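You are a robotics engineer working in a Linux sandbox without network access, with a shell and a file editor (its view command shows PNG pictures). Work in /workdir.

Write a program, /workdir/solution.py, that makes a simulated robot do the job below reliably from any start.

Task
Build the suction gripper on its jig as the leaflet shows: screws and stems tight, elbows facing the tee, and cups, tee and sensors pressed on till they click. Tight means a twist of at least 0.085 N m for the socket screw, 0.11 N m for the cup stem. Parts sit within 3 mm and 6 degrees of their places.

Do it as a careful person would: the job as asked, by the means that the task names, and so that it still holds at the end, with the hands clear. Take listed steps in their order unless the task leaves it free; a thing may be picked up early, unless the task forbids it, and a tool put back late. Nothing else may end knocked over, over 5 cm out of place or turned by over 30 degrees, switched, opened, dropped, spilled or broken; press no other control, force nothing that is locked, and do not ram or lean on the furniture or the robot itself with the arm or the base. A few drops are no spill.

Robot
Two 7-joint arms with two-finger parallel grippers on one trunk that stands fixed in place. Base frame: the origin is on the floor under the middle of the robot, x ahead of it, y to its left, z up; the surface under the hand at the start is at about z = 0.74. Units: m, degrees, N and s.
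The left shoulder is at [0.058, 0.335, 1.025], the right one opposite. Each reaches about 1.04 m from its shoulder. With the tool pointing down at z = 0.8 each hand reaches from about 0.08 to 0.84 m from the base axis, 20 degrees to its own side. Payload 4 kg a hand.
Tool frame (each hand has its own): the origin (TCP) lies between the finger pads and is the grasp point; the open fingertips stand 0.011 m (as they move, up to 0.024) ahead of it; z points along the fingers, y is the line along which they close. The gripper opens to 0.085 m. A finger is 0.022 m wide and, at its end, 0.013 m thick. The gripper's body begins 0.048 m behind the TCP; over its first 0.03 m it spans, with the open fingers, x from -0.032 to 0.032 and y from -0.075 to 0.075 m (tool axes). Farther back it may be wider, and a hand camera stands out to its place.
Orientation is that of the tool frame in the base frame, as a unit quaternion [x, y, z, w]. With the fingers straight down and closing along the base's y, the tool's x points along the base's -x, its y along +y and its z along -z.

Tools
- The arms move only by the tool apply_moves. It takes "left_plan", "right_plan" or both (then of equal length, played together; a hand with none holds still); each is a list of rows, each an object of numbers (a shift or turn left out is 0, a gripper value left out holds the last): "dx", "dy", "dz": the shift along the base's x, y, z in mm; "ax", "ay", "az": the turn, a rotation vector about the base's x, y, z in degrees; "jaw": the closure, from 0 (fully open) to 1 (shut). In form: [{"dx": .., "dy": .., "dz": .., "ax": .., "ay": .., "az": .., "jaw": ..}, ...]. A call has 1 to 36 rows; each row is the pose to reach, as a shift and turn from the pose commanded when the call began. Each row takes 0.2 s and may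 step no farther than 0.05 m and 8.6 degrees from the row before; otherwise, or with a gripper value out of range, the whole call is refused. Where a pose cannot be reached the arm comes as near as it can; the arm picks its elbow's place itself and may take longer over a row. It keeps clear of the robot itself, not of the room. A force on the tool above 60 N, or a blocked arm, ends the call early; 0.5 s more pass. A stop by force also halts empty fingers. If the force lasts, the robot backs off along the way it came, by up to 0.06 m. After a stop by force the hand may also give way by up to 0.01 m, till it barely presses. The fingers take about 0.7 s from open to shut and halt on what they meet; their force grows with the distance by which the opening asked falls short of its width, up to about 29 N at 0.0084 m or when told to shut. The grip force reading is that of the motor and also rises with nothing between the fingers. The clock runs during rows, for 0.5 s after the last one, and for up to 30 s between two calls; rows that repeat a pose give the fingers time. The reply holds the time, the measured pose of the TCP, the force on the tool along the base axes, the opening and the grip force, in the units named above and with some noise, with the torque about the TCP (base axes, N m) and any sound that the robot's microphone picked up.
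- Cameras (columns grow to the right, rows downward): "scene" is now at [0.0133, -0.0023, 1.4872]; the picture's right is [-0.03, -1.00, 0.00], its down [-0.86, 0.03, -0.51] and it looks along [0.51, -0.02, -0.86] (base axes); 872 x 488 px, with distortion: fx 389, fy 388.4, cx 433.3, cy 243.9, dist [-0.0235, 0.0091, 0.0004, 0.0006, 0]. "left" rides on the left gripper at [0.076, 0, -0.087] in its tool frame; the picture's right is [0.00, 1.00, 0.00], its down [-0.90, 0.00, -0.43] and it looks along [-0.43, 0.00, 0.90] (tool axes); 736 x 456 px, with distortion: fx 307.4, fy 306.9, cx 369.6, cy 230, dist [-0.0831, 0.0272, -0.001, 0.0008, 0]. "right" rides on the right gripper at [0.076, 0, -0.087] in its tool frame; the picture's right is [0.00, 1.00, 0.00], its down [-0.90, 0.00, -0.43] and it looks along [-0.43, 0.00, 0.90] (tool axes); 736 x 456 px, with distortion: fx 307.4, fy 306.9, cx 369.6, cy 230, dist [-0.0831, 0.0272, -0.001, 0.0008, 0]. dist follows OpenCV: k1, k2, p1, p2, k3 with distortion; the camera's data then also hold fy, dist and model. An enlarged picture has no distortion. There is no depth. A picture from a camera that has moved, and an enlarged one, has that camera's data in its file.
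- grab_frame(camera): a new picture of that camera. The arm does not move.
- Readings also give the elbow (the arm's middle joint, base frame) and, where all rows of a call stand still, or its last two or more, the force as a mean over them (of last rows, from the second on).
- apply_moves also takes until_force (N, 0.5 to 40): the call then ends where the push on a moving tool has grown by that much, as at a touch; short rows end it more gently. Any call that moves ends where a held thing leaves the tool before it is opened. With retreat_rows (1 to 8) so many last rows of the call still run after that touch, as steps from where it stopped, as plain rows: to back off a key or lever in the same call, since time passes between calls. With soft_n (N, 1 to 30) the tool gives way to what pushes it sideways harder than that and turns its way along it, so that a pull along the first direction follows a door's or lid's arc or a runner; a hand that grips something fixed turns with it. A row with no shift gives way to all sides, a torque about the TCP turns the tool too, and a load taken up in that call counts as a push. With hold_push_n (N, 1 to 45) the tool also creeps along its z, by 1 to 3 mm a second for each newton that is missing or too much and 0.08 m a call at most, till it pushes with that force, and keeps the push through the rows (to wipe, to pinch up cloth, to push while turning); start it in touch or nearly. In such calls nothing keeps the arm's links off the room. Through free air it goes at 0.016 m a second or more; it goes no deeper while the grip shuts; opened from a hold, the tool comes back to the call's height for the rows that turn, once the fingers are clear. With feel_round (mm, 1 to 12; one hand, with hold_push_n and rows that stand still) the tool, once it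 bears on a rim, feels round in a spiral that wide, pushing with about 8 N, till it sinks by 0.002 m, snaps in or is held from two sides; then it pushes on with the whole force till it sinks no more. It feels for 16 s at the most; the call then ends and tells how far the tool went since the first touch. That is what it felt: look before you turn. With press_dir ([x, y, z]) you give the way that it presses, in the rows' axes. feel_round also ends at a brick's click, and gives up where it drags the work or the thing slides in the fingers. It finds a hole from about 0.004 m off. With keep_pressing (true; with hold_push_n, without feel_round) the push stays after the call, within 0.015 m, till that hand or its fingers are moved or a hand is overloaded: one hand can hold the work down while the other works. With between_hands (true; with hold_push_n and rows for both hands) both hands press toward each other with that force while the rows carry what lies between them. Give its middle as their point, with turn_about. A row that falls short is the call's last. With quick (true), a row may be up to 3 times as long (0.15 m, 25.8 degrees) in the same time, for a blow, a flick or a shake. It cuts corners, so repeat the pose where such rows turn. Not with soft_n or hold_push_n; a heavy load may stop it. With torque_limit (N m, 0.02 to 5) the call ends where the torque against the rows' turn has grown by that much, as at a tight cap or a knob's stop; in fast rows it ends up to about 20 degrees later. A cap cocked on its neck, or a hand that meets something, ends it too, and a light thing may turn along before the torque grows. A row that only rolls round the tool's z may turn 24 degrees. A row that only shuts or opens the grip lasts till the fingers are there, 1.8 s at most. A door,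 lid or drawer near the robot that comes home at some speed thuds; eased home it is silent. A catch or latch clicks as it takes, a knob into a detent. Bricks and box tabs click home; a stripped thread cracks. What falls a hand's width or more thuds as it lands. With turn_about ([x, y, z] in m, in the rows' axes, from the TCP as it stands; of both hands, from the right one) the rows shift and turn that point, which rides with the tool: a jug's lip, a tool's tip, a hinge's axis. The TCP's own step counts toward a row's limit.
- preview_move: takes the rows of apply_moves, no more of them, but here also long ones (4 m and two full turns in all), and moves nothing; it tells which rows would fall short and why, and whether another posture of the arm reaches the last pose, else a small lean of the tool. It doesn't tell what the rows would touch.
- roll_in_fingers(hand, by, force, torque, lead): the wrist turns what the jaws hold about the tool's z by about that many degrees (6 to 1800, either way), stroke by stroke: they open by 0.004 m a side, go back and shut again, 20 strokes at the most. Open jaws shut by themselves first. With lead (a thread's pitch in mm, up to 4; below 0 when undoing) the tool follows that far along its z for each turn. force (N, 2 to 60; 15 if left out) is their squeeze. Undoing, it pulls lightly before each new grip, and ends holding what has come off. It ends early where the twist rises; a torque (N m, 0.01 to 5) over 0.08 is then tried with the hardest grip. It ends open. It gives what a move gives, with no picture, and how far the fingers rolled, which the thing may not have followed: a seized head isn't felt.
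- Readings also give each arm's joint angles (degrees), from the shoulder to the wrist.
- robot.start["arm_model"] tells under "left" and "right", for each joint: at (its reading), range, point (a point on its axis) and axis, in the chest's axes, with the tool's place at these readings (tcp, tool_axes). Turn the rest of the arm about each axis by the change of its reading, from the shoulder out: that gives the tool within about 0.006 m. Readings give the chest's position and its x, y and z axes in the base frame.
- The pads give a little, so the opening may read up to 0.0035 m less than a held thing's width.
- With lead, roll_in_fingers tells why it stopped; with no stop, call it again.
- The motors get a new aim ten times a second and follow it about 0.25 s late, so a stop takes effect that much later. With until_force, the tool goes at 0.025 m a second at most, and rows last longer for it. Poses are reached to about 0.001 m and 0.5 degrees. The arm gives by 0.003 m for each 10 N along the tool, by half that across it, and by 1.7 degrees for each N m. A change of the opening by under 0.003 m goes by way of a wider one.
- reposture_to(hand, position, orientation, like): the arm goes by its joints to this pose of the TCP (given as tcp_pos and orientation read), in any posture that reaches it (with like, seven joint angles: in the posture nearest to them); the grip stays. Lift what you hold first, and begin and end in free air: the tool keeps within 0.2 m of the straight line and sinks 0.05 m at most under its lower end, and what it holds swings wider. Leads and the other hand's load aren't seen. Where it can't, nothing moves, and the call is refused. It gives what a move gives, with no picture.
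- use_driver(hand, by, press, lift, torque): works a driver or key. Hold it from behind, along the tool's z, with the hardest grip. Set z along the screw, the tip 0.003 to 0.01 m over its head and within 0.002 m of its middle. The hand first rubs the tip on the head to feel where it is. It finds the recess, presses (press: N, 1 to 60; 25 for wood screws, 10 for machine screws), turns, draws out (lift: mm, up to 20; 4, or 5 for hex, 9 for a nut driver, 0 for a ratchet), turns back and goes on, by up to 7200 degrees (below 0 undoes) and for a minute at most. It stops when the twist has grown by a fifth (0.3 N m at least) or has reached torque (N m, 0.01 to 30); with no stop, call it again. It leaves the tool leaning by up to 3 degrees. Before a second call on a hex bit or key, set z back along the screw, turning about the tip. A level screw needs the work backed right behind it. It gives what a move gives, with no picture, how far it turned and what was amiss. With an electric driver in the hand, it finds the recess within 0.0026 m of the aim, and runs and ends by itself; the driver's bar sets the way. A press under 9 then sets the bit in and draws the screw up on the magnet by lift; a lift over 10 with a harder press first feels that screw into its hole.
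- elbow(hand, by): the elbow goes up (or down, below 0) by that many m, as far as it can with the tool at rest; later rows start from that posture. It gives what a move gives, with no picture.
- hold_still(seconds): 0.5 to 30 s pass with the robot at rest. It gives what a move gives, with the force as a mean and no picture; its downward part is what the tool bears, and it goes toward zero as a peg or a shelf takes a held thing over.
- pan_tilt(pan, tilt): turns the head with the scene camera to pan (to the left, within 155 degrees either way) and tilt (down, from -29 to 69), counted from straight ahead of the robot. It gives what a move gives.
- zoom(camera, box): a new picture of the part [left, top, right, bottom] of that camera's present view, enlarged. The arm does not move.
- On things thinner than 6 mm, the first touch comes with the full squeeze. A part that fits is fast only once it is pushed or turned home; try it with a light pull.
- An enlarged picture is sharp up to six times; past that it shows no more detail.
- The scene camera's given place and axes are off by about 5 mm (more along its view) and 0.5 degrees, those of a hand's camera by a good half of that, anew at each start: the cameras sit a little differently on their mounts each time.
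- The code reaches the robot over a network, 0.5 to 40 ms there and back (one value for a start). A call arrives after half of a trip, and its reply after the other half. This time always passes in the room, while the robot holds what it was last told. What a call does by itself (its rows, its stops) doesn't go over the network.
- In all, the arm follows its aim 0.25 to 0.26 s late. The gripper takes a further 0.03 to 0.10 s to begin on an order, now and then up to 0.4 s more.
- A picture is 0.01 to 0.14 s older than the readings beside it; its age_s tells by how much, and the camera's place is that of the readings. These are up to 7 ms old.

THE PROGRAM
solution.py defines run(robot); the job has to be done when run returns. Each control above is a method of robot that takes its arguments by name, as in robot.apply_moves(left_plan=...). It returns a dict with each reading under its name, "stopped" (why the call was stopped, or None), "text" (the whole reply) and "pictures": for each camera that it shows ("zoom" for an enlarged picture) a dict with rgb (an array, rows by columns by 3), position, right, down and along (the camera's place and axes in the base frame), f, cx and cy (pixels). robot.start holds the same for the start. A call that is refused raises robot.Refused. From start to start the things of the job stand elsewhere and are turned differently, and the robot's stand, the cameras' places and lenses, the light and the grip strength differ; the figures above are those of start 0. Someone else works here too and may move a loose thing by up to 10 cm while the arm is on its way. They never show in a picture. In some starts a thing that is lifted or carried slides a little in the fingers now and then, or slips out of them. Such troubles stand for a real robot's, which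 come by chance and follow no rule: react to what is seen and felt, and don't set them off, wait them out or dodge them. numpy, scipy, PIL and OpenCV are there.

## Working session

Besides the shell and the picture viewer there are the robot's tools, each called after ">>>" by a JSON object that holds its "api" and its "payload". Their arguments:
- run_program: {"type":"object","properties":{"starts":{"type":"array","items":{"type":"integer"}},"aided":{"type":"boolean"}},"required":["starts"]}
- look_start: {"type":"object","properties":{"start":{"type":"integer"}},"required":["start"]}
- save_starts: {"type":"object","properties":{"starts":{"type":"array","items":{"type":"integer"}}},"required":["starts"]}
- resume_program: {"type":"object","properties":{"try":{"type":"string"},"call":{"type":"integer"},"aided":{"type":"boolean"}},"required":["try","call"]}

Start 0 reads:
clock: 0.0
left_tcp_pos: [0.5401, 0.2616, 0.9921]
left_orientation: [0.0, 1.0, -0.001, -0.001]
left_wrist_force: [-0.3, -0.1, 0.6]
left_ft_torque: [-0.02, -0.01, 0.01]
left_opening: 0.0853
left_gripper_force: 0.1
left_joint angles: [-18.8, 33.7, -45.7, 80.9, 24.2, 75.5, 151.9]
left_elbow: [0.2755, 0.4118, 1.3795]
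right_tcp_pos: [0.5132, -0.1759, 0.9827]
right_orientation: [-0.001, 1.0, -0.001, 0.0]
right_wrist_force: [-0.2, -1.0, 0.3]
right_ft_torque: [-0.04, 0.03, 0.02]
right_opening: 0.0852
right_gripper_force: 0.0
right_joint angles: [-8.0, 32.8, -44.2, 83.3, 23.2, 73.2, 141.7]
right_elbow: [0.2819, -0.369, 1.3797]
chest position: [0.0006, 0.0002, 1.0254]
chest axes: [[1.0, 0.0004, 0.0], [-0.0004, 1.0, 0.0], [0.0, 0.0, 1.0]]
head pan, tilt: [-1.9, 59.2]
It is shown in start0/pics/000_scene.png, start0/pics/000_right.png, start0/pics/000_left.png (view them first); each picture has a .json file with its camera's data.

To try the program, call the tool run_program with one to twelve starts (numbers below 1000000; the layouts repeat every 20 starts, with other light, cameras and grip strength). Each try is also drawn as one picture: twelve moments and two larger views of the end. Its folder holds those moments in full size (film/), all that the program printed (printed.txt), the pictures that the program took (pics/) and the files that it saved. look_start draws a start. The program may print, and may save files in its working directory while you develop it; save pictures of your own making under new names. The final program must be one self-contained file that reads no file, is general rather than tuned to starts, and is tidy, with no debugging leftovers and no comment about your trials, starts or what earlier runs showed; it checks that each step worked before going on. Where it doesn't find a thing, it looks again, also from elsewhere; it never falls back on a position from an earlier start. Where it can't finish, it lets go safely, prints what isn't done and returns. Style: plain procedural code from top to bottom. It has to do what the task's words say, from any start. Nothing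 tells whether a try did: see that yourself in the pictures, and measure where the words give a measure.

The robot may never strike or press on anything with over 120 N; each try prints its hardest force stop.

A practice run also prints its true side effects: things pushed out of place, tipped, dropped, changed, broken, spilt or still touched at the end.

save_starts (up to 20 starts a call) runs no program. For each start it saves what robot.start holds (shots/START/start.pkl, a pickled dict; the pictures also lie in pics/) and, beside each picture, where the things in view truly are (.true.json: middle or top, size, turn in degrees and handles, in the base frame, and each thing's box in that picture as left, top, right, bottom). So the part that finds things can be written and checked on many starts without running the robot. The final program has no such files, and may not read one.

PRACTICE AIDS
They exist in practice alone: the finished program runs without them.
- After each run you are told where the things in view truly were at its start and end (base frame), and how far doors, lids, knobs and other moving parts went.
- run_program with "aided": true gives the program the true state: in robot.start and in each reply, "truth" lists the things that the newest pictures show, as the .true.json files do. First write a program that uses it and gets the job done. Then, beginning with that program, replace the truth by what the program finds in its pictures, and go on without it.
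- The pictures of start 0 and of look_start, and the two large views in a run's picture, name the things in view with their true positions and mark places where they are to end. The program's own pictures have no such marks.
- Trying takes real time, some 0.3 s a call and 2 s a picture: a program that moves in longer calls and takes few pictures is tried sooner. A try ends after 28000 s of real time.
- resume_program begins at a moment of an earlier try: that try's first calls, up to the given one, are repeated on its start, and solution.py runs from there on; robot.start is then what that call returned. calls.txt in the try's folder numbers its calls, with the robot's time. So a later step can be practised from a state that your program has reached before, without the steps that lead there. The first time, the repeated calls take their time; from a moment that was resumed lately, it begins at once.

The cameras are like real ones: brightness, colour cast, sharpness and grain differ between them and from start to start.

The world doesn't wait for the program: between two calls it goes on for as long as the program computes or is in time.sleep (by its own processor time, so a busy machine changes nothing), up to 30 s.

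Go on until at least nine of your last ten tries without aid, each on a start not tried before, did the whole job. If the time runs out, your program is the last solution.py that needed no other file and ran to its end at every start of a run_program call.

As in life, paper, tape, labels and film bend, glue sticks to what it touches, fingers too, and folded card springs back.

```bash
cd /workdir; ls -laR . | head -50; cat start0/pics/*.json; nproc; free -g; python3 -c "import cv2, numpy, scipy; print(cv2.__version__, numpy.__version__, scipy.__version__)"
```

```text
.:
total 16
drwxr-xr-x  4 agent agent 4096 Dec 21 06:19 .
drwxr-xr-x 22 root  root  4096 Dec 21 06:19 ..
drwxr-xr-x  2 agent agent 4096 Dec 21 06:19 pics
drwxr-xr-x  3 agent agent 4096 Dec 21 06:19 start0

./pics:
total 8
drwxr-xr-x 2 agent agent 4096 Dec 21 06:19 .
drwxr-xr-x 4 agent agent 4096 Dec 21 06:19 ..

./start0:
total 12
drwxr-xr-x 3 agent agent 4096 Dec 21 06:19 .
drwxr-xr-x 4 agent agent 4096 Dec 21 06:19 ..
drwxr-xr-x 2 agent agent 4096 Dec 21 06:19 pics

./start0/pics:
total 1356
drwxr-xr-x 2 agent agent   4096 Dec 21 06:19 .
drwxr-xr-x 3 agent agent   4096 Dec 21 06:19 ..
-rw-r--r-- 1 agent agent    270 Jan  1  1970 000_left.json
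-rw-r--r-- 1 agent agent 405478 Jan  1  1970 000_left.png
-rw-r--r-- 1 agent agent    274 Jan  1  1970 000_right.json
-rw-r--r-- 1 agent agent 401933 Jan  1  1970 000_right.png
-rw-r--r-- 1 agent agent    278 Jan  1  1970 000_scene.json
-rw-r--r-- 1 agent agent 556260 Jan  1  1970 000_scene.png
{"position": [0.4654, 0.2635, 1.0788], "right": [-0.0014, 1.0, 0.0], "down": [0.9022, 0.0012, 0.4313], "along": [0.4313, 0.0006, -0.9022], "f": 307.4, "cx": 369.6, "cy": 230.0, "fy": 306.9, "dist": [-0.0831, 0.0272, -0.001, 0.0008, 0], "model": "radial", "age_s": 0.043}{"position": [0.437, -0.1769, 1.0709], "right": [-0.0008, 1.0, -0.0004], "down": [0.9022, 0.001, 0.4314], "along": [0.4314, -0.0001, -0.9022], "f": 307.4, "cx": 369.6, "cy": 230.0, "fy": 306.9, "dist": [-0.0831, 0.0272, -0.001, 0.0008, 0], "model": "radial", "age_s": 0.039}{"position": [0.0133, -0.0023, 1.4872], "right": [-0.0334, -0.9994, 0.0], "down": [-0.8586, 0.0287, -0.5118], "along": [0.5115, -0.0171, -0.8591], "f": 389.0, "cx": 433.3, "cy": 243.9, "fy": 388.4, "dist": [-0.0235, 0.0091, 0.0004, 0.0006, 0], "model": "radial", "age_s": 0.032}2
               total        used        free      shared  buff/cache   available
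Mem:               3           0           3           0           0           3
Swap:              0           0           0
4.12.0 2.3.5 1.16.1
```

View /workdir/start0/pics/000_scene.png

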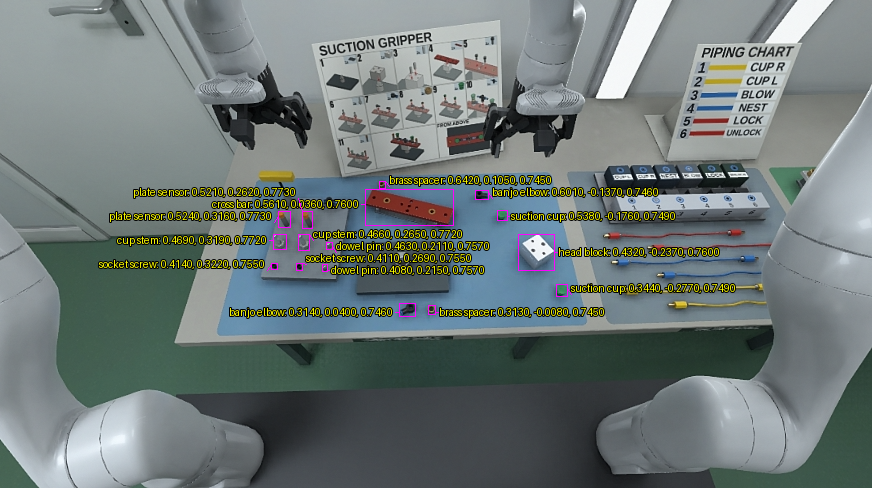

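View /workdir/start0/pics/000_right.png

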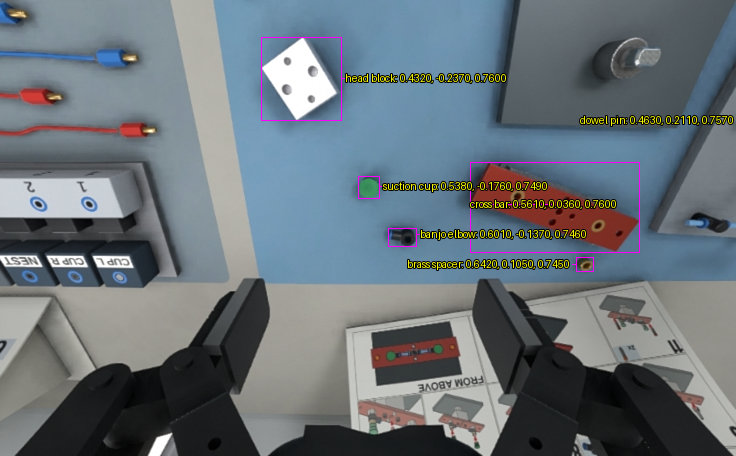

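View /workdir/start0/pics/000_left.png

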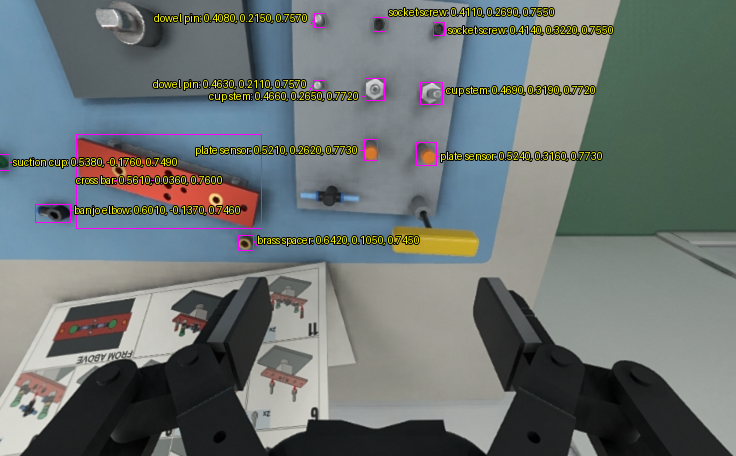

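```bash
cd /workdir; cat > solution.py <<'EOF'
import numpy as np, pickle
from PIL import Image
def run(robot):
    s = robot.start
    for k,v in s.items():
        if k not in ('pictures',):
            print(k, ':', v)
    print({k:{kk:(vv if kk!='rgb' else vv.shape) for kk,vv in v.items()} for k,v in s['pictures'].items()})
    print([a for a in dir(robot) if not a.startswith('_')])
    r = robot.zoom(camera='scene', box=[305,10,515,180])
    print(r['text'])
    print({k:{kk:(vv if kk!='rgb' else vv.shape) for kk,vv in v.items()} for k,v in r['pictures'].items()})
    for b in ([315,45,415,105],[405,30,505,95],[325,90,425,175],[415,75,515,160],[240,160,370,290],[345,175,475,305]):
        r = robot.zoom(camera='scene', box=b)
EOF
```

```text
(no output)
```

>>> {"api": "run_program", "payload": {"starts": [0], "aided": true}}

```text
start 0: the program ran to its end; ended at 0 s after 7 calls; force stops 0; side effects: none; picture: runs/001_start0/film.png
truly, at the start (base frame, m): head block middle [0.432, -0.237, 0.76], turned -149.0 degrees; cross bar middle [0.561, 0.036, 0.76], turned -108.0 degrees; dowel pin middle [0.408, 0.215, 0.757], turned -93.0 degrees; banjo elbow middle [0.314, 0.04, 0.746], turned 118.0 degrees; brass spacer middle [0.313, -0.008, 0.745], turned -120.0 degrees; dowel pin middle [0.463, 0.211, 0.757], turned -93.0 degrees; banjo elbow middle [0.601, -0.137, 0.746], turned -100.0 degrees; brass spacer middle [0.642, 0.105, 0.745], turned 146.0 degrees; socket screw middle [0.414, 0.322, 0.755], turned -93.0 degrees; socket screw middle [0.411, 0.269, 0.755], turned -93.0 degrees; cup stem middle [0.469, 0.319, 0.772], turned -93.0 degrees; cup stem middle [0.466, 0.265, 0.772], turned -93.0 degrees; suction cup middle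 [0.538, -0.176, 0.749], turned -25.0 degrees; suction cup middle [0.344, -0.277, 0.749], turned 108.0 degrees; plate sensor middle [0.524, 0.316, 0.773], turned -93.0 degrees; plate sensor middle [0.521, 0.262, 0.773], turned -93.0 degrees
truly, at the end (base frame, m): head block middle [0.432, -0.237, 0.76], turned -149.0 degrees; cross bar middle [0.561, 0.036, 0.76], turned -108.0 degrees; dowel pin middle [0.408, 0.215, 0.757], turned -93.0 degrees; banjo elbow middle [0.314, 0.04, 0.746], turned 118.0 degrees; brass spacer middle [0.313, -0.008, 0.745], turned -120.0 degrees; dowel pin middle [0.463, 0.211, 0.757], turned -93.0 degrees; banjo elbow middle [0.601, -0.137, 0.746], turned -100.0 degrees; brass spacer middle [0.642, 0.105, 0.745], turned 146.0 degrees; socket screw middle [0.414, 0.322, 0.755], turned -93.0 degrees; socket screw middle [0.411, 0.269, 0.755], turned -93.0 degrees; cup stem middle [0.469, 0.319, 0.772], turned -93.0 degrees; cup stem middle [0.466, 0.265, 0.772], turned -93.0 degrees; suction cup middle [0.538, -0.176, 0.749], turned -25.0 degrees; suction cup middle [0.344, -0.277, 0.749], turned 108.0 degrees; plate sensor middle [0.524, 0.316, 0.773], turned -93.0 degrees; plate sensor middle [0.521, 0.262, 0.773], turned -93.0 degrees
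5249, 0.1789, 0.8321], [0.339, 0.8528, -0.3972], [0.8542, -0.4559, -0.2498], [0.4709, 0.8822, 0.0001], [0.0004, -0.0001, -1.0]], 'slides': [False, False, False, False, False, False, False], 'tcp': [0.5412, 0.2619, -0.0328], 'tool_axes': [[-1.0, -0.0005, -0.0004], [-0.0005, 1.0, -0.0001], [0.0004, -0.0001, -1.0]]}, 'right': {'at': [-8.0, 32.78, -44.17, 83.31, 23.2, 73.2, 141.71], 'range': [[-175.0, 175.0], [-126.0, 126.0], [-175.0, 175.0], [2.0, 145.0], [-175.0, 175.0], [-117.0, 117.0], [-175.0, 175.0]], 'point': [[0.06, -0.33, -0.1284], [0.0593, -0.3353, 0.0], [0.1712, -0.3575, 0.1769], [0.2809, -0.3683, 0.3562], [0.4345, -0.2396, 0.2986], [0.5141, -0.1766, 0.2681], [0.5141, -0.1763, 0.1006]], 'axis': [[0.0, 0.0, 1.0], [0.1391, 0.9903, 0.0], [-0.5361, 0.0753, -0.8408], [-0.4804, 0.7918, 0.3773], [-0.7518, -0.5932, 0.2878], [-0.6194, 0.785, 0.0], [-0.001, -0.0008, 1.0]], 'slides': [False, False, False, False, False, False, False], 'tcp': [0.5143, -0.1762, -0.0414], 'tool_axes': [[-1.0, 0.0002, -0.001], [0.0002, 1.0, 0.0008], [0.001, 0.0008, -1.0]]}}
{'scene': {'position': array([ 0.0133, -0.0023,  1.4872]), 'right': array([-0.0334, -0.9994,  0.    ]), 'down': array([-0.8586,  0.0287, -0.5118]), 'along': array([ 0.5115, -0.0171, -0.8591]), 'f': 389.0, 'cx': 433.3, 'cy': 243.9, 'fy': 388.4, 'dist': array([-0.0235,  0.0091,  0.0004,  0.0006,  0.    ]), 'model': 'radial', 'age_s': 0.032, 'rgb': (488, 872, 3)}, 'right': {'position': array([ 0.437 , -0.1769,  1.0709]), 'right': array([-8.e-04,  1.e+00, -4.e-04]), 'down': array([0.9022, 0.001 , 0.4314]), 'along': array([ 4.314e-01, -1.000e-04, -9.022e-01]), 'f': 307.4, 'cx': 369.6, 'cy': 230.0, 'fy': 306.9, 'dist': array([-0.0831,  0.0272, -0.001 ,  0.0008,  0.    ]), 'model': 'radial', 'age_s': 0.039, 'rgb': (456, 736, 3)}, 'left':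 {'position': array([0.4654, 0.2635, 1.0788]), 'right': array([-0.0014,  1.    ,  0.    ]), 'down': array([0.9022, 0.0012, 0.4313]), 'along': array([ 4.313e-01,  6.000e-04, -9.022e-01]), 'f': 307.4, 'cx': 369.6, 'cy': 230.0, 'fy': 306.9, 'dist': array([-0.0831,  0.0272, -0.001 ,  0.0008,  0.    ]), 'model': 'radial', 'age_s': 0.043, 'rgb': (456, 736, 3)}}
['Refused', 'start']
2.82 times; it has an f, cx and cy of its own
{'zoom': {'position': array([ 0.0133, -0.0023,  1.4872]), 'right': array([-0.0338, -0.9994,  0.    ]), 'down': array([-0.8586,  0.029 , -0.5118]), 'along': array([ 0.5115, -0.0173, -0.8591]), 'f': 1097.8, 'cx': 502.8, 'cy': 667.8, 'age_s': 0.025, 'rgb': (487, 872, 3)}}
```

>>> {"api": "save_starts", "payload": {"starts": [0,1,2,3,4,5,6,7,8,9,10,11,12,13,14,15,16,17,18,19]}}

```text
shots/0: start.pkl, pics/000_scene.true.json, pics/000_right.true.json, pics/000_left.true.json
shots/1: start.pkl, pics/000_scene.true.json, pics/000_right.true.json, pics/000_left.true.json
shots/2: start.pkl, pics/000_scene.true.json, pics/000_right.true.json, pics/000_left.true.json
shots/3: start.pkl, pics/000_scene.true.json, pics/000_right.true.json, pics/000_left.true.json
shots/4: start.pkl, pics/000_scene.true.json, pics/000_right.true.json, pics/000_left.true.json
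shots/5: start.pkl, pics/000_scene.true.json, pics/000_right.true.json, pics/000_left.true.json
shots/6: start.pkl, pics/000_scene.true.json, pics/000_right.true.json, pics/000_left.true.json
shots/7: start.pkl, pics/000_scene.true.json, pics/000_right.true.json, pics/000_left.true.json
shots/8: start.pkl, pics/000_scene.true.json, pics/000_right.true.json, pics/000_left.true.json
shots/9: start.pkl, pics/000_scene.true.json, pics/000_right.true.json, pics/000_left.true.json
shots/10: start.pkl, pics/000_scene.true.json, pics/000_right.true.json, pics/000_left.true.json
shots/11: start.pkl, pics/000_scene.true.json, pics/000_right.true.json, pics/000_left.true.json
shots/12: start.pkl, pics/000_scene.true.json, pics/000_right.true.json, pics/000_left.true.json
shots/13: start.pkl, pics/000_scene.true.json, pics/000_right.true.json, pics/000_left.true.json
shots/14: start.pkl, pics/000_scene.true.json, pics/000_right.true.json, pics/000_left.true.json
shots/15: start.pkl, pics/000_scene.true.json, pics/000_right.true.json, pics/000_left.true.json
shots/16: start.pkl, pics/000_scene.true.json, pics/000_right.true.json, pics/000_left.true.json
shots/17: start.pkl, pics/000_scene.true.json, pics/000_right.true.json, pics/000_left.true.json
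shots/18: start.pkl, pics/000_scene.true.json, pics/000_right.true.json, pics/000_left.true.json
shots/19: start.pkl, pics/000_scene.true.json, pics/000_right.true.json, pics/000_left.true.json
```

```bash
cd /workdir; ls -R runs/001_start0; cat runs/001_start0/printed.txt | cut -c1-3000; cat runs/001_start0/calls.txt; cat shots/0/pics/000_scene.true.json
```

```text
runs/001_start0:
calls.txt
film
film.png
pics
printed.txt
solution.py

runs/001_start0/film:
00_0s.png
01_0s.png
02_0s.png
03_0s.png
04_0s.png
05_0s.png
06_0s.png
07_0s.png
08_0s.png
09_0s.png
10_0s.png
11_0s.png

runs/001_start0/pics:
000_left.json
000_left.png
000_right.json
000_right.png
000_scene.json
000_scene.png
001_zoom.json
001_zoom.png
002_zoom.json
002_zoom.png
003_zoom.json
003_zoom.png
004_zoom.json
004_zoom.png
005_zoom.json
005_zoom.png
006_zoom.json
006_zoom.png
007_zoom.json
007_zoom.png
stopped : None
text : clock: 0.0
left_tcp_pos: [0.5401, 0.2616, 0.9921]
left_orientation: [0.0, 1.0, -0.001, -0.001]
left_wrist_force: [-0.3, -0.1, 0.6]
left_ft_torque: [-0.02, -0.01, 0.01]
left_opening: 0.0853
left_gripper_force: 0.1
left_joint angles: [-18.8, 33.7, -45.7, 80.9, 24.2, 75.5, 151.9]
left_elbow: [0.2755, 0.4118, 1.3795]
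right_tcp_pos: [0.5132, -0.1759, 0.9827]
right_orientation: [-0.001, 1.0, -0.001, 0.0]
right_wrist_force: [-0.2, -1.0, 0.3]
right_ft_torque: [-0.04, 0.03, 0.02]
right_opening: 0.0852
right_gripper_force: 0.0
right_joint angles: [-8.0, 32.8, -44.2, 83.3, 23.2, 73.2, 141.7]
right_elbow: [0.2819, -0.369, 1.3797]
chest position: [0.0006, 0.0002, 1.0254]
chest axes: [[1.0, 0.0004, 0.0], [-0.0004, 1.0, 0.0], [0.0, 0.0, 1.0]]
head pan, tilt: [-1.9, 59.2]
clock : 0.0
left_tcp_pos : [0.5401, 0.2616, 0.9921]
left_orientation : [0.0, 1.0, -0.001, -0.001]
left_wrist_force : [-0.3, -0.1, 0.6]
left_ft_torque : [-0.02, -0.01, 0.01]
left_opening : 0.0853
left_gripper_force : 0.1
left_joint angles : [-18.8, 33.7, -45.7, 80.9, 24.2, 75.5, 151.9]
left_elbow : [0.2755, 0.4118, 1.3795]
right_tcp_pos : [0.5132, -0.1759, 0.9827]
right_orientation : [-0.001, 1.0, -0.001, 0.0]
right_wrist_force : [-0.2, -1.0, 0.3]
right_ft_torque : [-0.04, 0.03, 0.02]
right_opening : 0.0852
right_gripper_force : 0.0
right_joint angles : [-8.0, 32.8, -44.2, 83.3, 23.2, 73.2, 141.7]
right_elbow : [0.2819, -0.369, 1.3797]
chest position : [0.0006, 0.0002, 1.0254]
chest axes : [[1.0, 0.0004, 0.0], [-0.0004, 1.0, 0.0], [0.0, 0.0, 1.0]]
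head pan, tilt : [-1.9, 59.2]
truth : [{'name': 'head block', 'centre': [0.432, -0.237, 0.76], 'size': [0.052, 0.044, 0.04], 'yaw': -149.0, 'tilt': 0, 'foot_top_z': [0.74, 0.78]}, {'name': 'cross bar', 'centre': [0.561, 0.036, 0.76], 'size': [0.2, 0.044, 0.008], 'yaw': -108.0, 'tilt': 0, 'foot_top_z': [0.756, 0.764]}, {'name': 'dowel pin', 'centre': [0.408, 0.215, 0.757], 'size': [0.008, 0.008, 0.024], 'yaw': -93.0, 'tilt': 0, 'foot_top_z': [0.745, 0.769]}, {'name': 'banjo elbow', 'centre': [0.314, 0.04, 0.746], 'size': [0.032, 0.018, 0.013], 'yaw': 118.0, 'tilt': 0, 'foot_top_z': [0.74, 0.753]}, {'name': 'brass spacer', 'centre': [0.313, -0.008, 0.745], 'size': [0.016, 0.016, 0.01], 'yaw': -120.0, 'tilt': 0, 'foot_top_z': [0.74, 0.75]}, {'name': 'dowel pin', 'centre': [0.463, 0.211, 0.757], 'size': [0.008, 0.008, 0.024], 'yaw': -93.0, 'tilt': 0, 'foot_top_z': [0.745, 0.769]}, {'name': 'banjo elbow', 'centre': [0.601, -0.137, 0.746], 'size': [0.032, 0.018, 0.013], 'yaw': -100.0, 'tilt': 0, 'foot_top_z': [0.74, 0.753]}, {'name': 'brass spacer', 'centre': [0.642, 0.105, 0.745], 'size': [0.016, 0.016, 0.01], 'yaw': 146.0, 'tilt': 0, 'foot_top_z': [0.74, 0.75]}, {'name': 'socket screw', 'centre': [0.414, 0.322, 0.755], 'size': [0.01, 0.01, 0.02], 'yaw': -93.0, 'tilt': 0, 'foot_top_z': [0.745, 0.765]}, {'name': 'socket screw', 'centre': [0.411, 0.269, 0.755], 'size': [0.01, 0.01, 0.02], 'yaw': -93.0, 'tilt': 0, 'foot_top_z': [0.745, 0.765]}, {'name': 'cup stem', 'centre': [0.469, 0.319, 0.772], 'size': [0.017, 0.02, 0.05], 'yaw': -93.0, 'tilt': 0, 'foot_top_z': [0.747, 0.797]}, {'name': 'cup stem', 'centre': [0.466, 0.265, 0.772], 'size': [0.017, 0.02, 0.05], 'yaw': -93.0, 'tilt': 0, 'foot_top_z': [0.747, 0.797]}, {'name': 'suction cup', 'centre': [0.538, -0.176, 0.749], 'size':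 [0.022, 0.021, 0.018], 'yaw': -25.0, 'tilt': 0, 'foot_top_z': [0.74, 0.758]}, {'name': 'suction cup', 'centre': [0.344, -0.277, 0.749], 'size': [0.022, 0.021, 0.018], 'yaw': 108.0, 'tilt': 0, 'foot_top_z': [0.74, 0.758]}, {'name': 'plate sensor', 'centre': [0.524, 0.316, 0.773], 'size': [0.012, 0.012, 0.053], 'yaw': -93.0, 'tilt': 0, 'foot_top_z': [0.747, 0.8]}, {'name': 'plate sensor', 'centre': [0.521, 0.262, 0.773], 'size': [0.012, 0.012, 0.053], 'yaw': -93.0, 'tilt': 0, 'foot_top_z': [0.747, 0.8]}]
arm_model : {'left': {'at': [-18.82, 33.68, -45.75, 80.86, 24.23, 75.51, 151.88], 'range': [[-175.0, 175.0], [-126.0, 126.0], [-175.0, 175.0], [2.0, 145.0], [-175.0, 175.0], [-117.0, 117.0], [-175.0, 175.0]], 'point': [[0.06, 0.33, -0.1284], [0.0583, 0.3351, 0.0], [0.1666, 0.3788, 0.1751], [0.2749, 0.411, 0.3527], [0.4508, 0.3105, 0.3031], [0.5412, 0.2621, 0.2767], [0.5412, 0.2619, 0.1092]], 'axis': [[0.0, 0.0, -1.0], [-0.3227, 0.9465, 0.0], [0.5249, 0.1789, 0.8321], [0.339, 0.8528, -0.3972], [0.8542, -0.4559, -0.2498], [0.4709, 0.8822, 0.0001], [0.0004, -0.0001, -1.0]], 'slides': [False, False, False, False, False, False, False], 'tcp': [0.5412, 0.2619, -0.0328], 'tool_axes': [[-1.0, -0.0005, -0.0004], [-0.0005, 1.0, -0.0001], [0.0004, -0.0001, -1.0]]}, 'right': {'at': [-8.0, 32.78, -44.17, 83.31, 23.2, 73.2, 141.71], 'range': [[-175.0, 175.0], [-126.0, 126.0], [-175.0, 175.0], [2.0, 145.0], [-175.0, 175.0], [-117.0, 117.0], [-175.0, 175.0]], 'point': [[0.06, -0.33, -0.1284], [0.0593, -0.3353, 0.0], [0.1712, -0.3575, 0.1769], [0.2809, -0.3683, 0.3562], [0.4345, -0.2396, 0.2986], [0.5141, -0.1766, 0.2681], [0.5141, -0.1763, 0.1006]], 'axis': [[0.0, 0.0, 1.0], [0.1391, 0.9903, 0.0], [-0.5361, 0.0753, -0.8408], [-0.4804, 0.7918, 0.3773], [-0.7518, -0.5932, 0.2878], [-0.6194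, 0.785, 0.0], [-0.001, -0.0008, 1.0]], 'slides': [False, False, False, False, False, False, False], 'tcp': [0.5143, -0.1762, -0.0414], 'tool_axes': [[-1.0, 0.0002, -0.001], [0.0002, 1.0, 0.0008], [0.001, 0.0008, -1.0]]}}
{'scene': {'position': array([ 0.0133, -0.0023,  1.4872]), 'right': array([-0.0334, -0.9994,  0.    ]), 'down': array([-0.8586,  0.0287, -0.5118]), 'along': array([ 0.5115, -0.0171, -0.8591]), 'f': 389.0, 'cx': 433.3, 'cy': 243.9, 'fy': 388.4, 'dist': array([-0.0235,  0.0091,  0.0004,  0.0006,  0.    ]), 'model': 'radial', 'age_s': 0.032, 'rgb': (488, 872, 3)}, 'right': {'position': array([ 0.437 , -0.1769,  1.0709]), 'right': array([-8.e-04,  1.e+00, -4.e-04]), 'down': array([0.9022, 0.001 , 0.4314]), 'along': array([ 4.314e-01, -1.000e-04, -9.022e-01]), 'f': 307.4, 'cx': 369.6, 'cy': 230.0, 'fy': 306.9, 'dist': array([-0.0831,  0.0272, -0.001 ,  0.0008,  0.    ]), 'model': 'radial', 'age_s': 0.039, 'rgb': (456, 736, 3)}, 'left': {'position': array([0.4654, 0.2635, 1.0788]), 'right': array([-0.0014,  1.    ,  0.    ]), 'down': array([0.9022, 0.0012, 0.4313]), 'along': array([ 4.313e-01,  6.000e-04, -9.022e-01]), 'f': 307.4, 'cx': 369.6, 'cy': 230.0, 'fy': 306.9, 'dist': array([-0.0831,  0.0272, -0.001 ,  0.0008,  0.    ]), 'model': 'radial', 'age_s': 0.043, 'rgb': (456, 736, 3)}}
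['Refused', 'start']
2.82 times; it has an f, cx and cy of its own
{'zoom': {'position': array([ 0.0133, -0.0023,  1.4872]), 'right': array([-0.0338, -0.9994,  0.    ]), 'down': array([-0.8586,  0.029 , -0.5118]), 'along': array([ 0.5115, -0.0173, -0.8591]), 'f': 1097.8, 'cx': 502.8, 'cy': 667.8, 'age_s': 0.025, 'rgb': (487, 872, 3)}}
1 0.1 s zoom
2 0.1 s zoom
3 0.1 s zoom
4 0.2 s zoom
5 0.2 s zoom
6 0.2 s zoom
7 0.3 s zoom
{"time_s": 0.0, "things": [{"name": "head block", "centre": [0.432, -0.237, 0.76], "size": [0.052, 0.044, 0.04], "yaw": -149.0, "tilt": 0, "foot_top_z": [0.74, 0.78], "box": [518, 234, 554, 270]}, {"name": "cross bar", "centre": [0.561, 0.036, 0.76], "size": [0.2, 0.044, 0.008], "yaw": -108.0, "tilt": 0, "foot_top_z": [0.756, 0.764], "box": [365, 189, 453, 225]}, {"name": "dowel pin", "centre": [0.408, 0.215, 0.757], "size": [0.008, 0.008, 0.024], "yaw": -93.0, "tilt": 0, "foot_top_z": [0.745, 0.769], "box": [322, 264, 327, 271]}, {"name": "banjo elbow", "centre": [0.314, 0.04, 0.746], "size": [0.032, 0.018, 0.013], "yaw": 118.0, "tilt": 0, "foot_top_z": [0.74, 0.753], "box": [399, 303, 415, 316]}, {"name": "brass spacer", "centre": [0.313, -0.008, 0.745], "size": [0.016, 0.016, 0.01], "yaw": -120.0, "tilt": 0, "foot_top_z": [0.74, 0.75], "box": [428, 305, 435, 314]}, {"name": "dowel pin", "centre": [0.463, 0.211, 0.757], "size": [0.008, 0.008, 0.024], "yaw": -93.0, "tilt": 0, "foot_top_z": [0.745, 0.769], "box": [326, 242, 332, 249]}, {"name": "banjo elbow", "centre": [0.601, -0.137, 0.746], "size": [0.032, 0.018, 0.013], "yaw": -100.0, "tilt": 0, "foot_top_z": [0.74, 0.753], "box": [475, 190, 488, 199]}, {"name": "brass spacer", "centre": [0.642, 0.105, 0.745], "size": [0.016, 0.016, 0.01], "yaw": 146.0, "tilt": 0, "foot_top_z": [0.74, 0.75], "box":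 [379, 181, 385, 188]}, {"name": "socket screw", "centre": [0.414, 0.322, 0.755], "size": [0.01, 0.01, 0.02], "yaw": -93.0, "tilt": 0, "foot_top_z": [0.745, 0.765], "box": [271, 263, 277, 269]}, {"name": "socket screw", "centre": [0.411, 0.269, 0.755], "size": [0.01, 0.01, 0.02], "yaw": -93.0, "tilt": 0, "foot_top_z": [0.745, 0.765], "box": [296, 263, 302, 270]}, {"name": "cup stem", "centre": [0.469, 0.319, 0.772], "size": [0.017, 0.02, 0.05], "yaw": -93.0, "tilt": 0, "foot_top_z": [0.747, 0.797], "box": [273, 234, 286, 249]}, {"name": "cup stem", "centre": [0.466, 0.265, 0.772], "size": [0.017, 0.02, 0.05], "yaw": -93.0, "tilt": 0, "foot_top_z": [0.747, 0.797], "box": [298, 234, 309, 250]}, {"name": "suction cup", "centre": [0.538, -0.176, 0.749], "size": [0.022, 0.021, 0.018], "yaw": -25.0, "tilt": 0, "foot_top_z": [0.74, 0.758], "box": [497, 210, 507, 220]}, {"name": "suction cup", "centre": [0.344, -0.277, 0.749], "size": [0.022, 0.021, 0.018], "yaw": 108.0, "tilt": 0, "foot_top_z": [0.74, 0.758], "box": [556, 284, 567, 296]}, {"name": "plate sensor", "centre": [0.524, 0.316, 0.773], "size": [0.012, 0.012, 0.053], "yaw": -93.0, "tilt": 0, "foot_top_z": [0.747, 0.8], "box": [278, 211, 290, 227]}, {"name": "plate sensor", "centre": [0.521, 0.262, 0.773], "size": [0.012, 0.012, 0.053], "yaw": -93.0, "tilt": 0, "foot_top_z": [0.747, 0.8], "box": [302, 211, 312, 228]}]}
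```

View /workdir/runs/001_start0/pics/001_zoom.png

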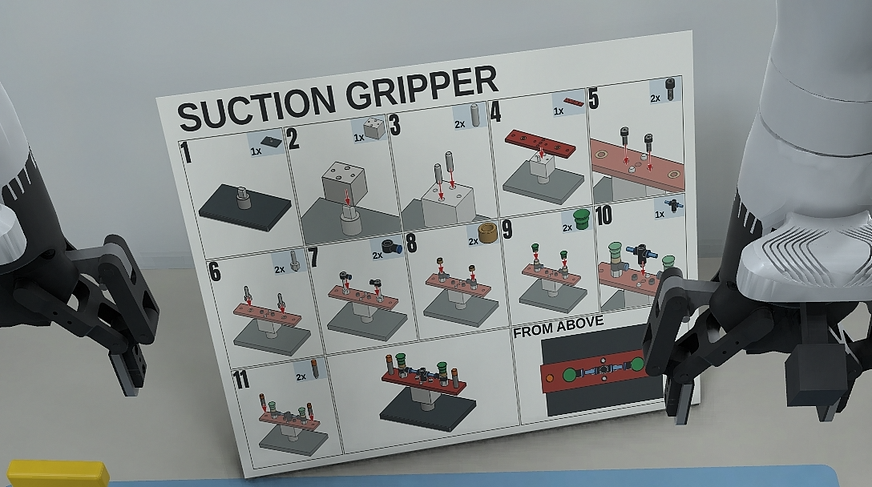

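View /workdir/runs/001_start0/pics/002_zoom.png

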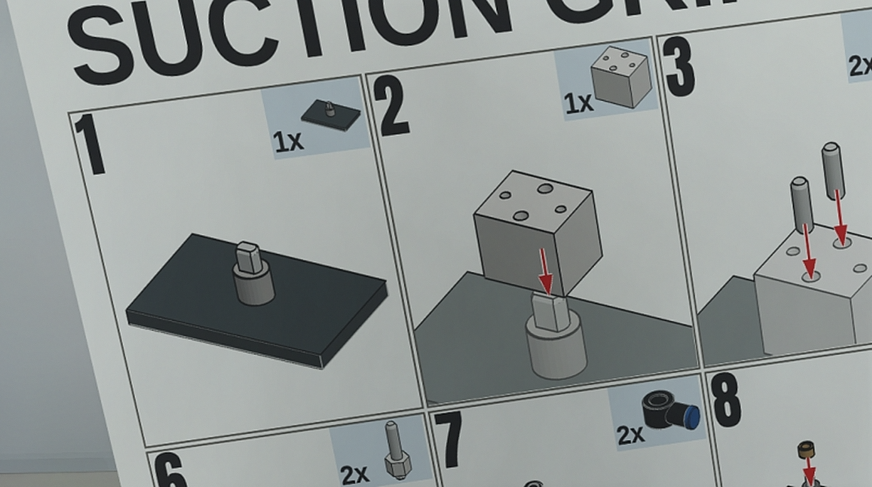

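View /workdir/runs/001_start0/pics/006_zoom.png

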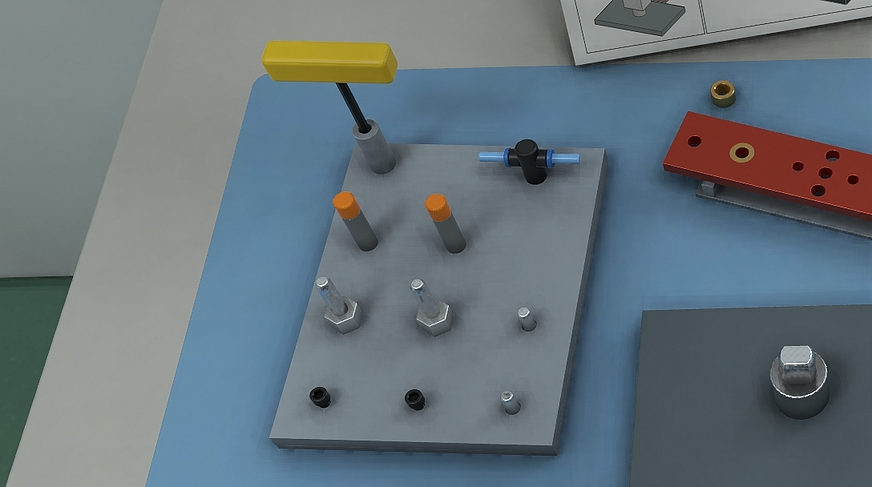

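View /workdir/runs/001_start0/pics/007_zoom.png

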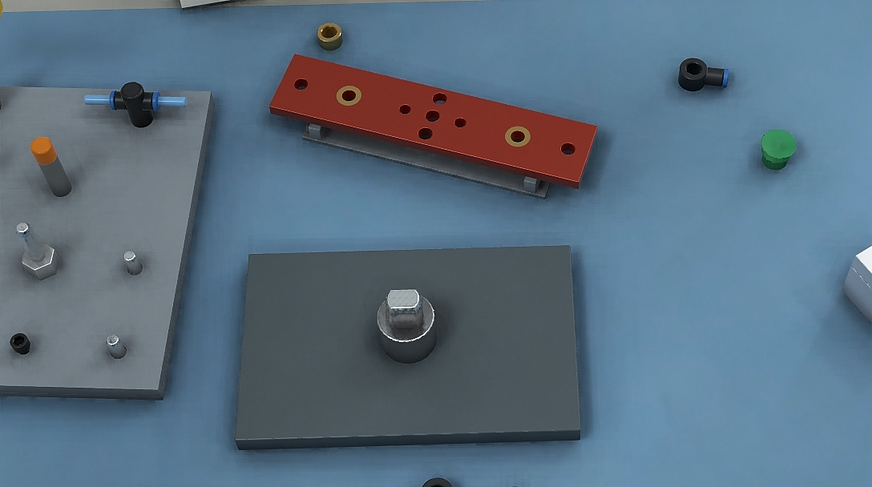

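View /workdir/runs/001_start0/pics/003_zoom.png

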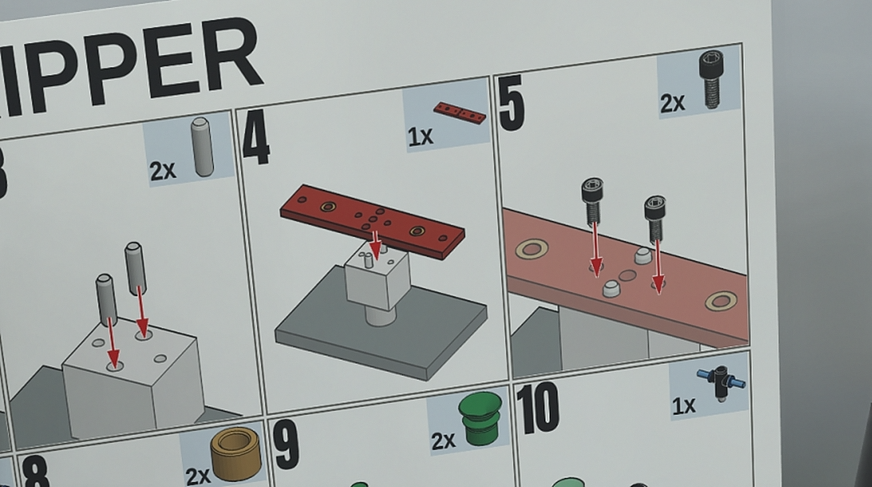

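View /workdir/runs/001_start0/pics/004_zoom.png

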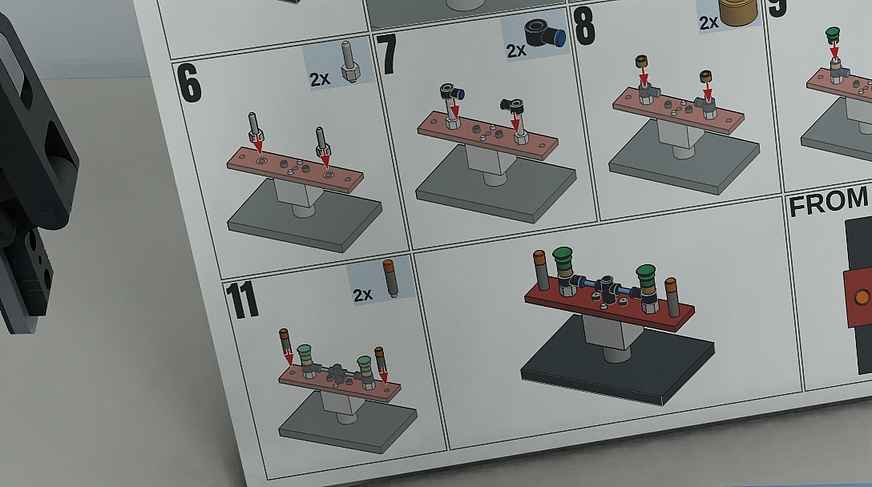

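View /workdir/runs/001_start0/pics/005_zoom.png

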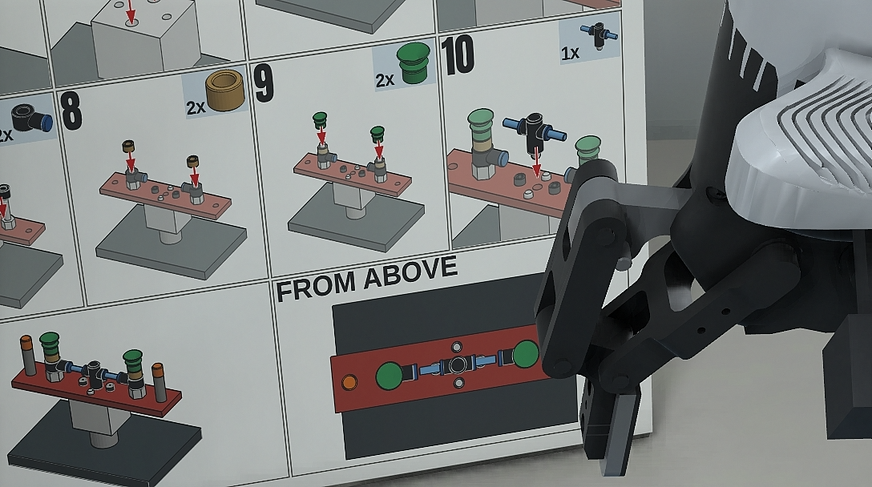

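```bash
cd /workdir; mkdir -p v; cat > mont.py <<'EOF'
import pickle, numpy as np
from PIL import Image
for g in range(2):
    ims=[]
    for i in range(g*10,g*10+10):
        s=pickle.load(open(f'shots/{i}/start.pkl','rb'))
        ims.append(s['pictures']['scene']['rgb'][0:380,130:740])
    ims+= [np.zeros_like(ims[0])]*2
    rows=[np.hstack(ims[k*3:k*3+3]) for k in range(4)]
    Image.fromarray(np.vstack(rows)).save(f'v/m{g}.png')
EOF
python3 mont.py
```

```text
(no output)
```

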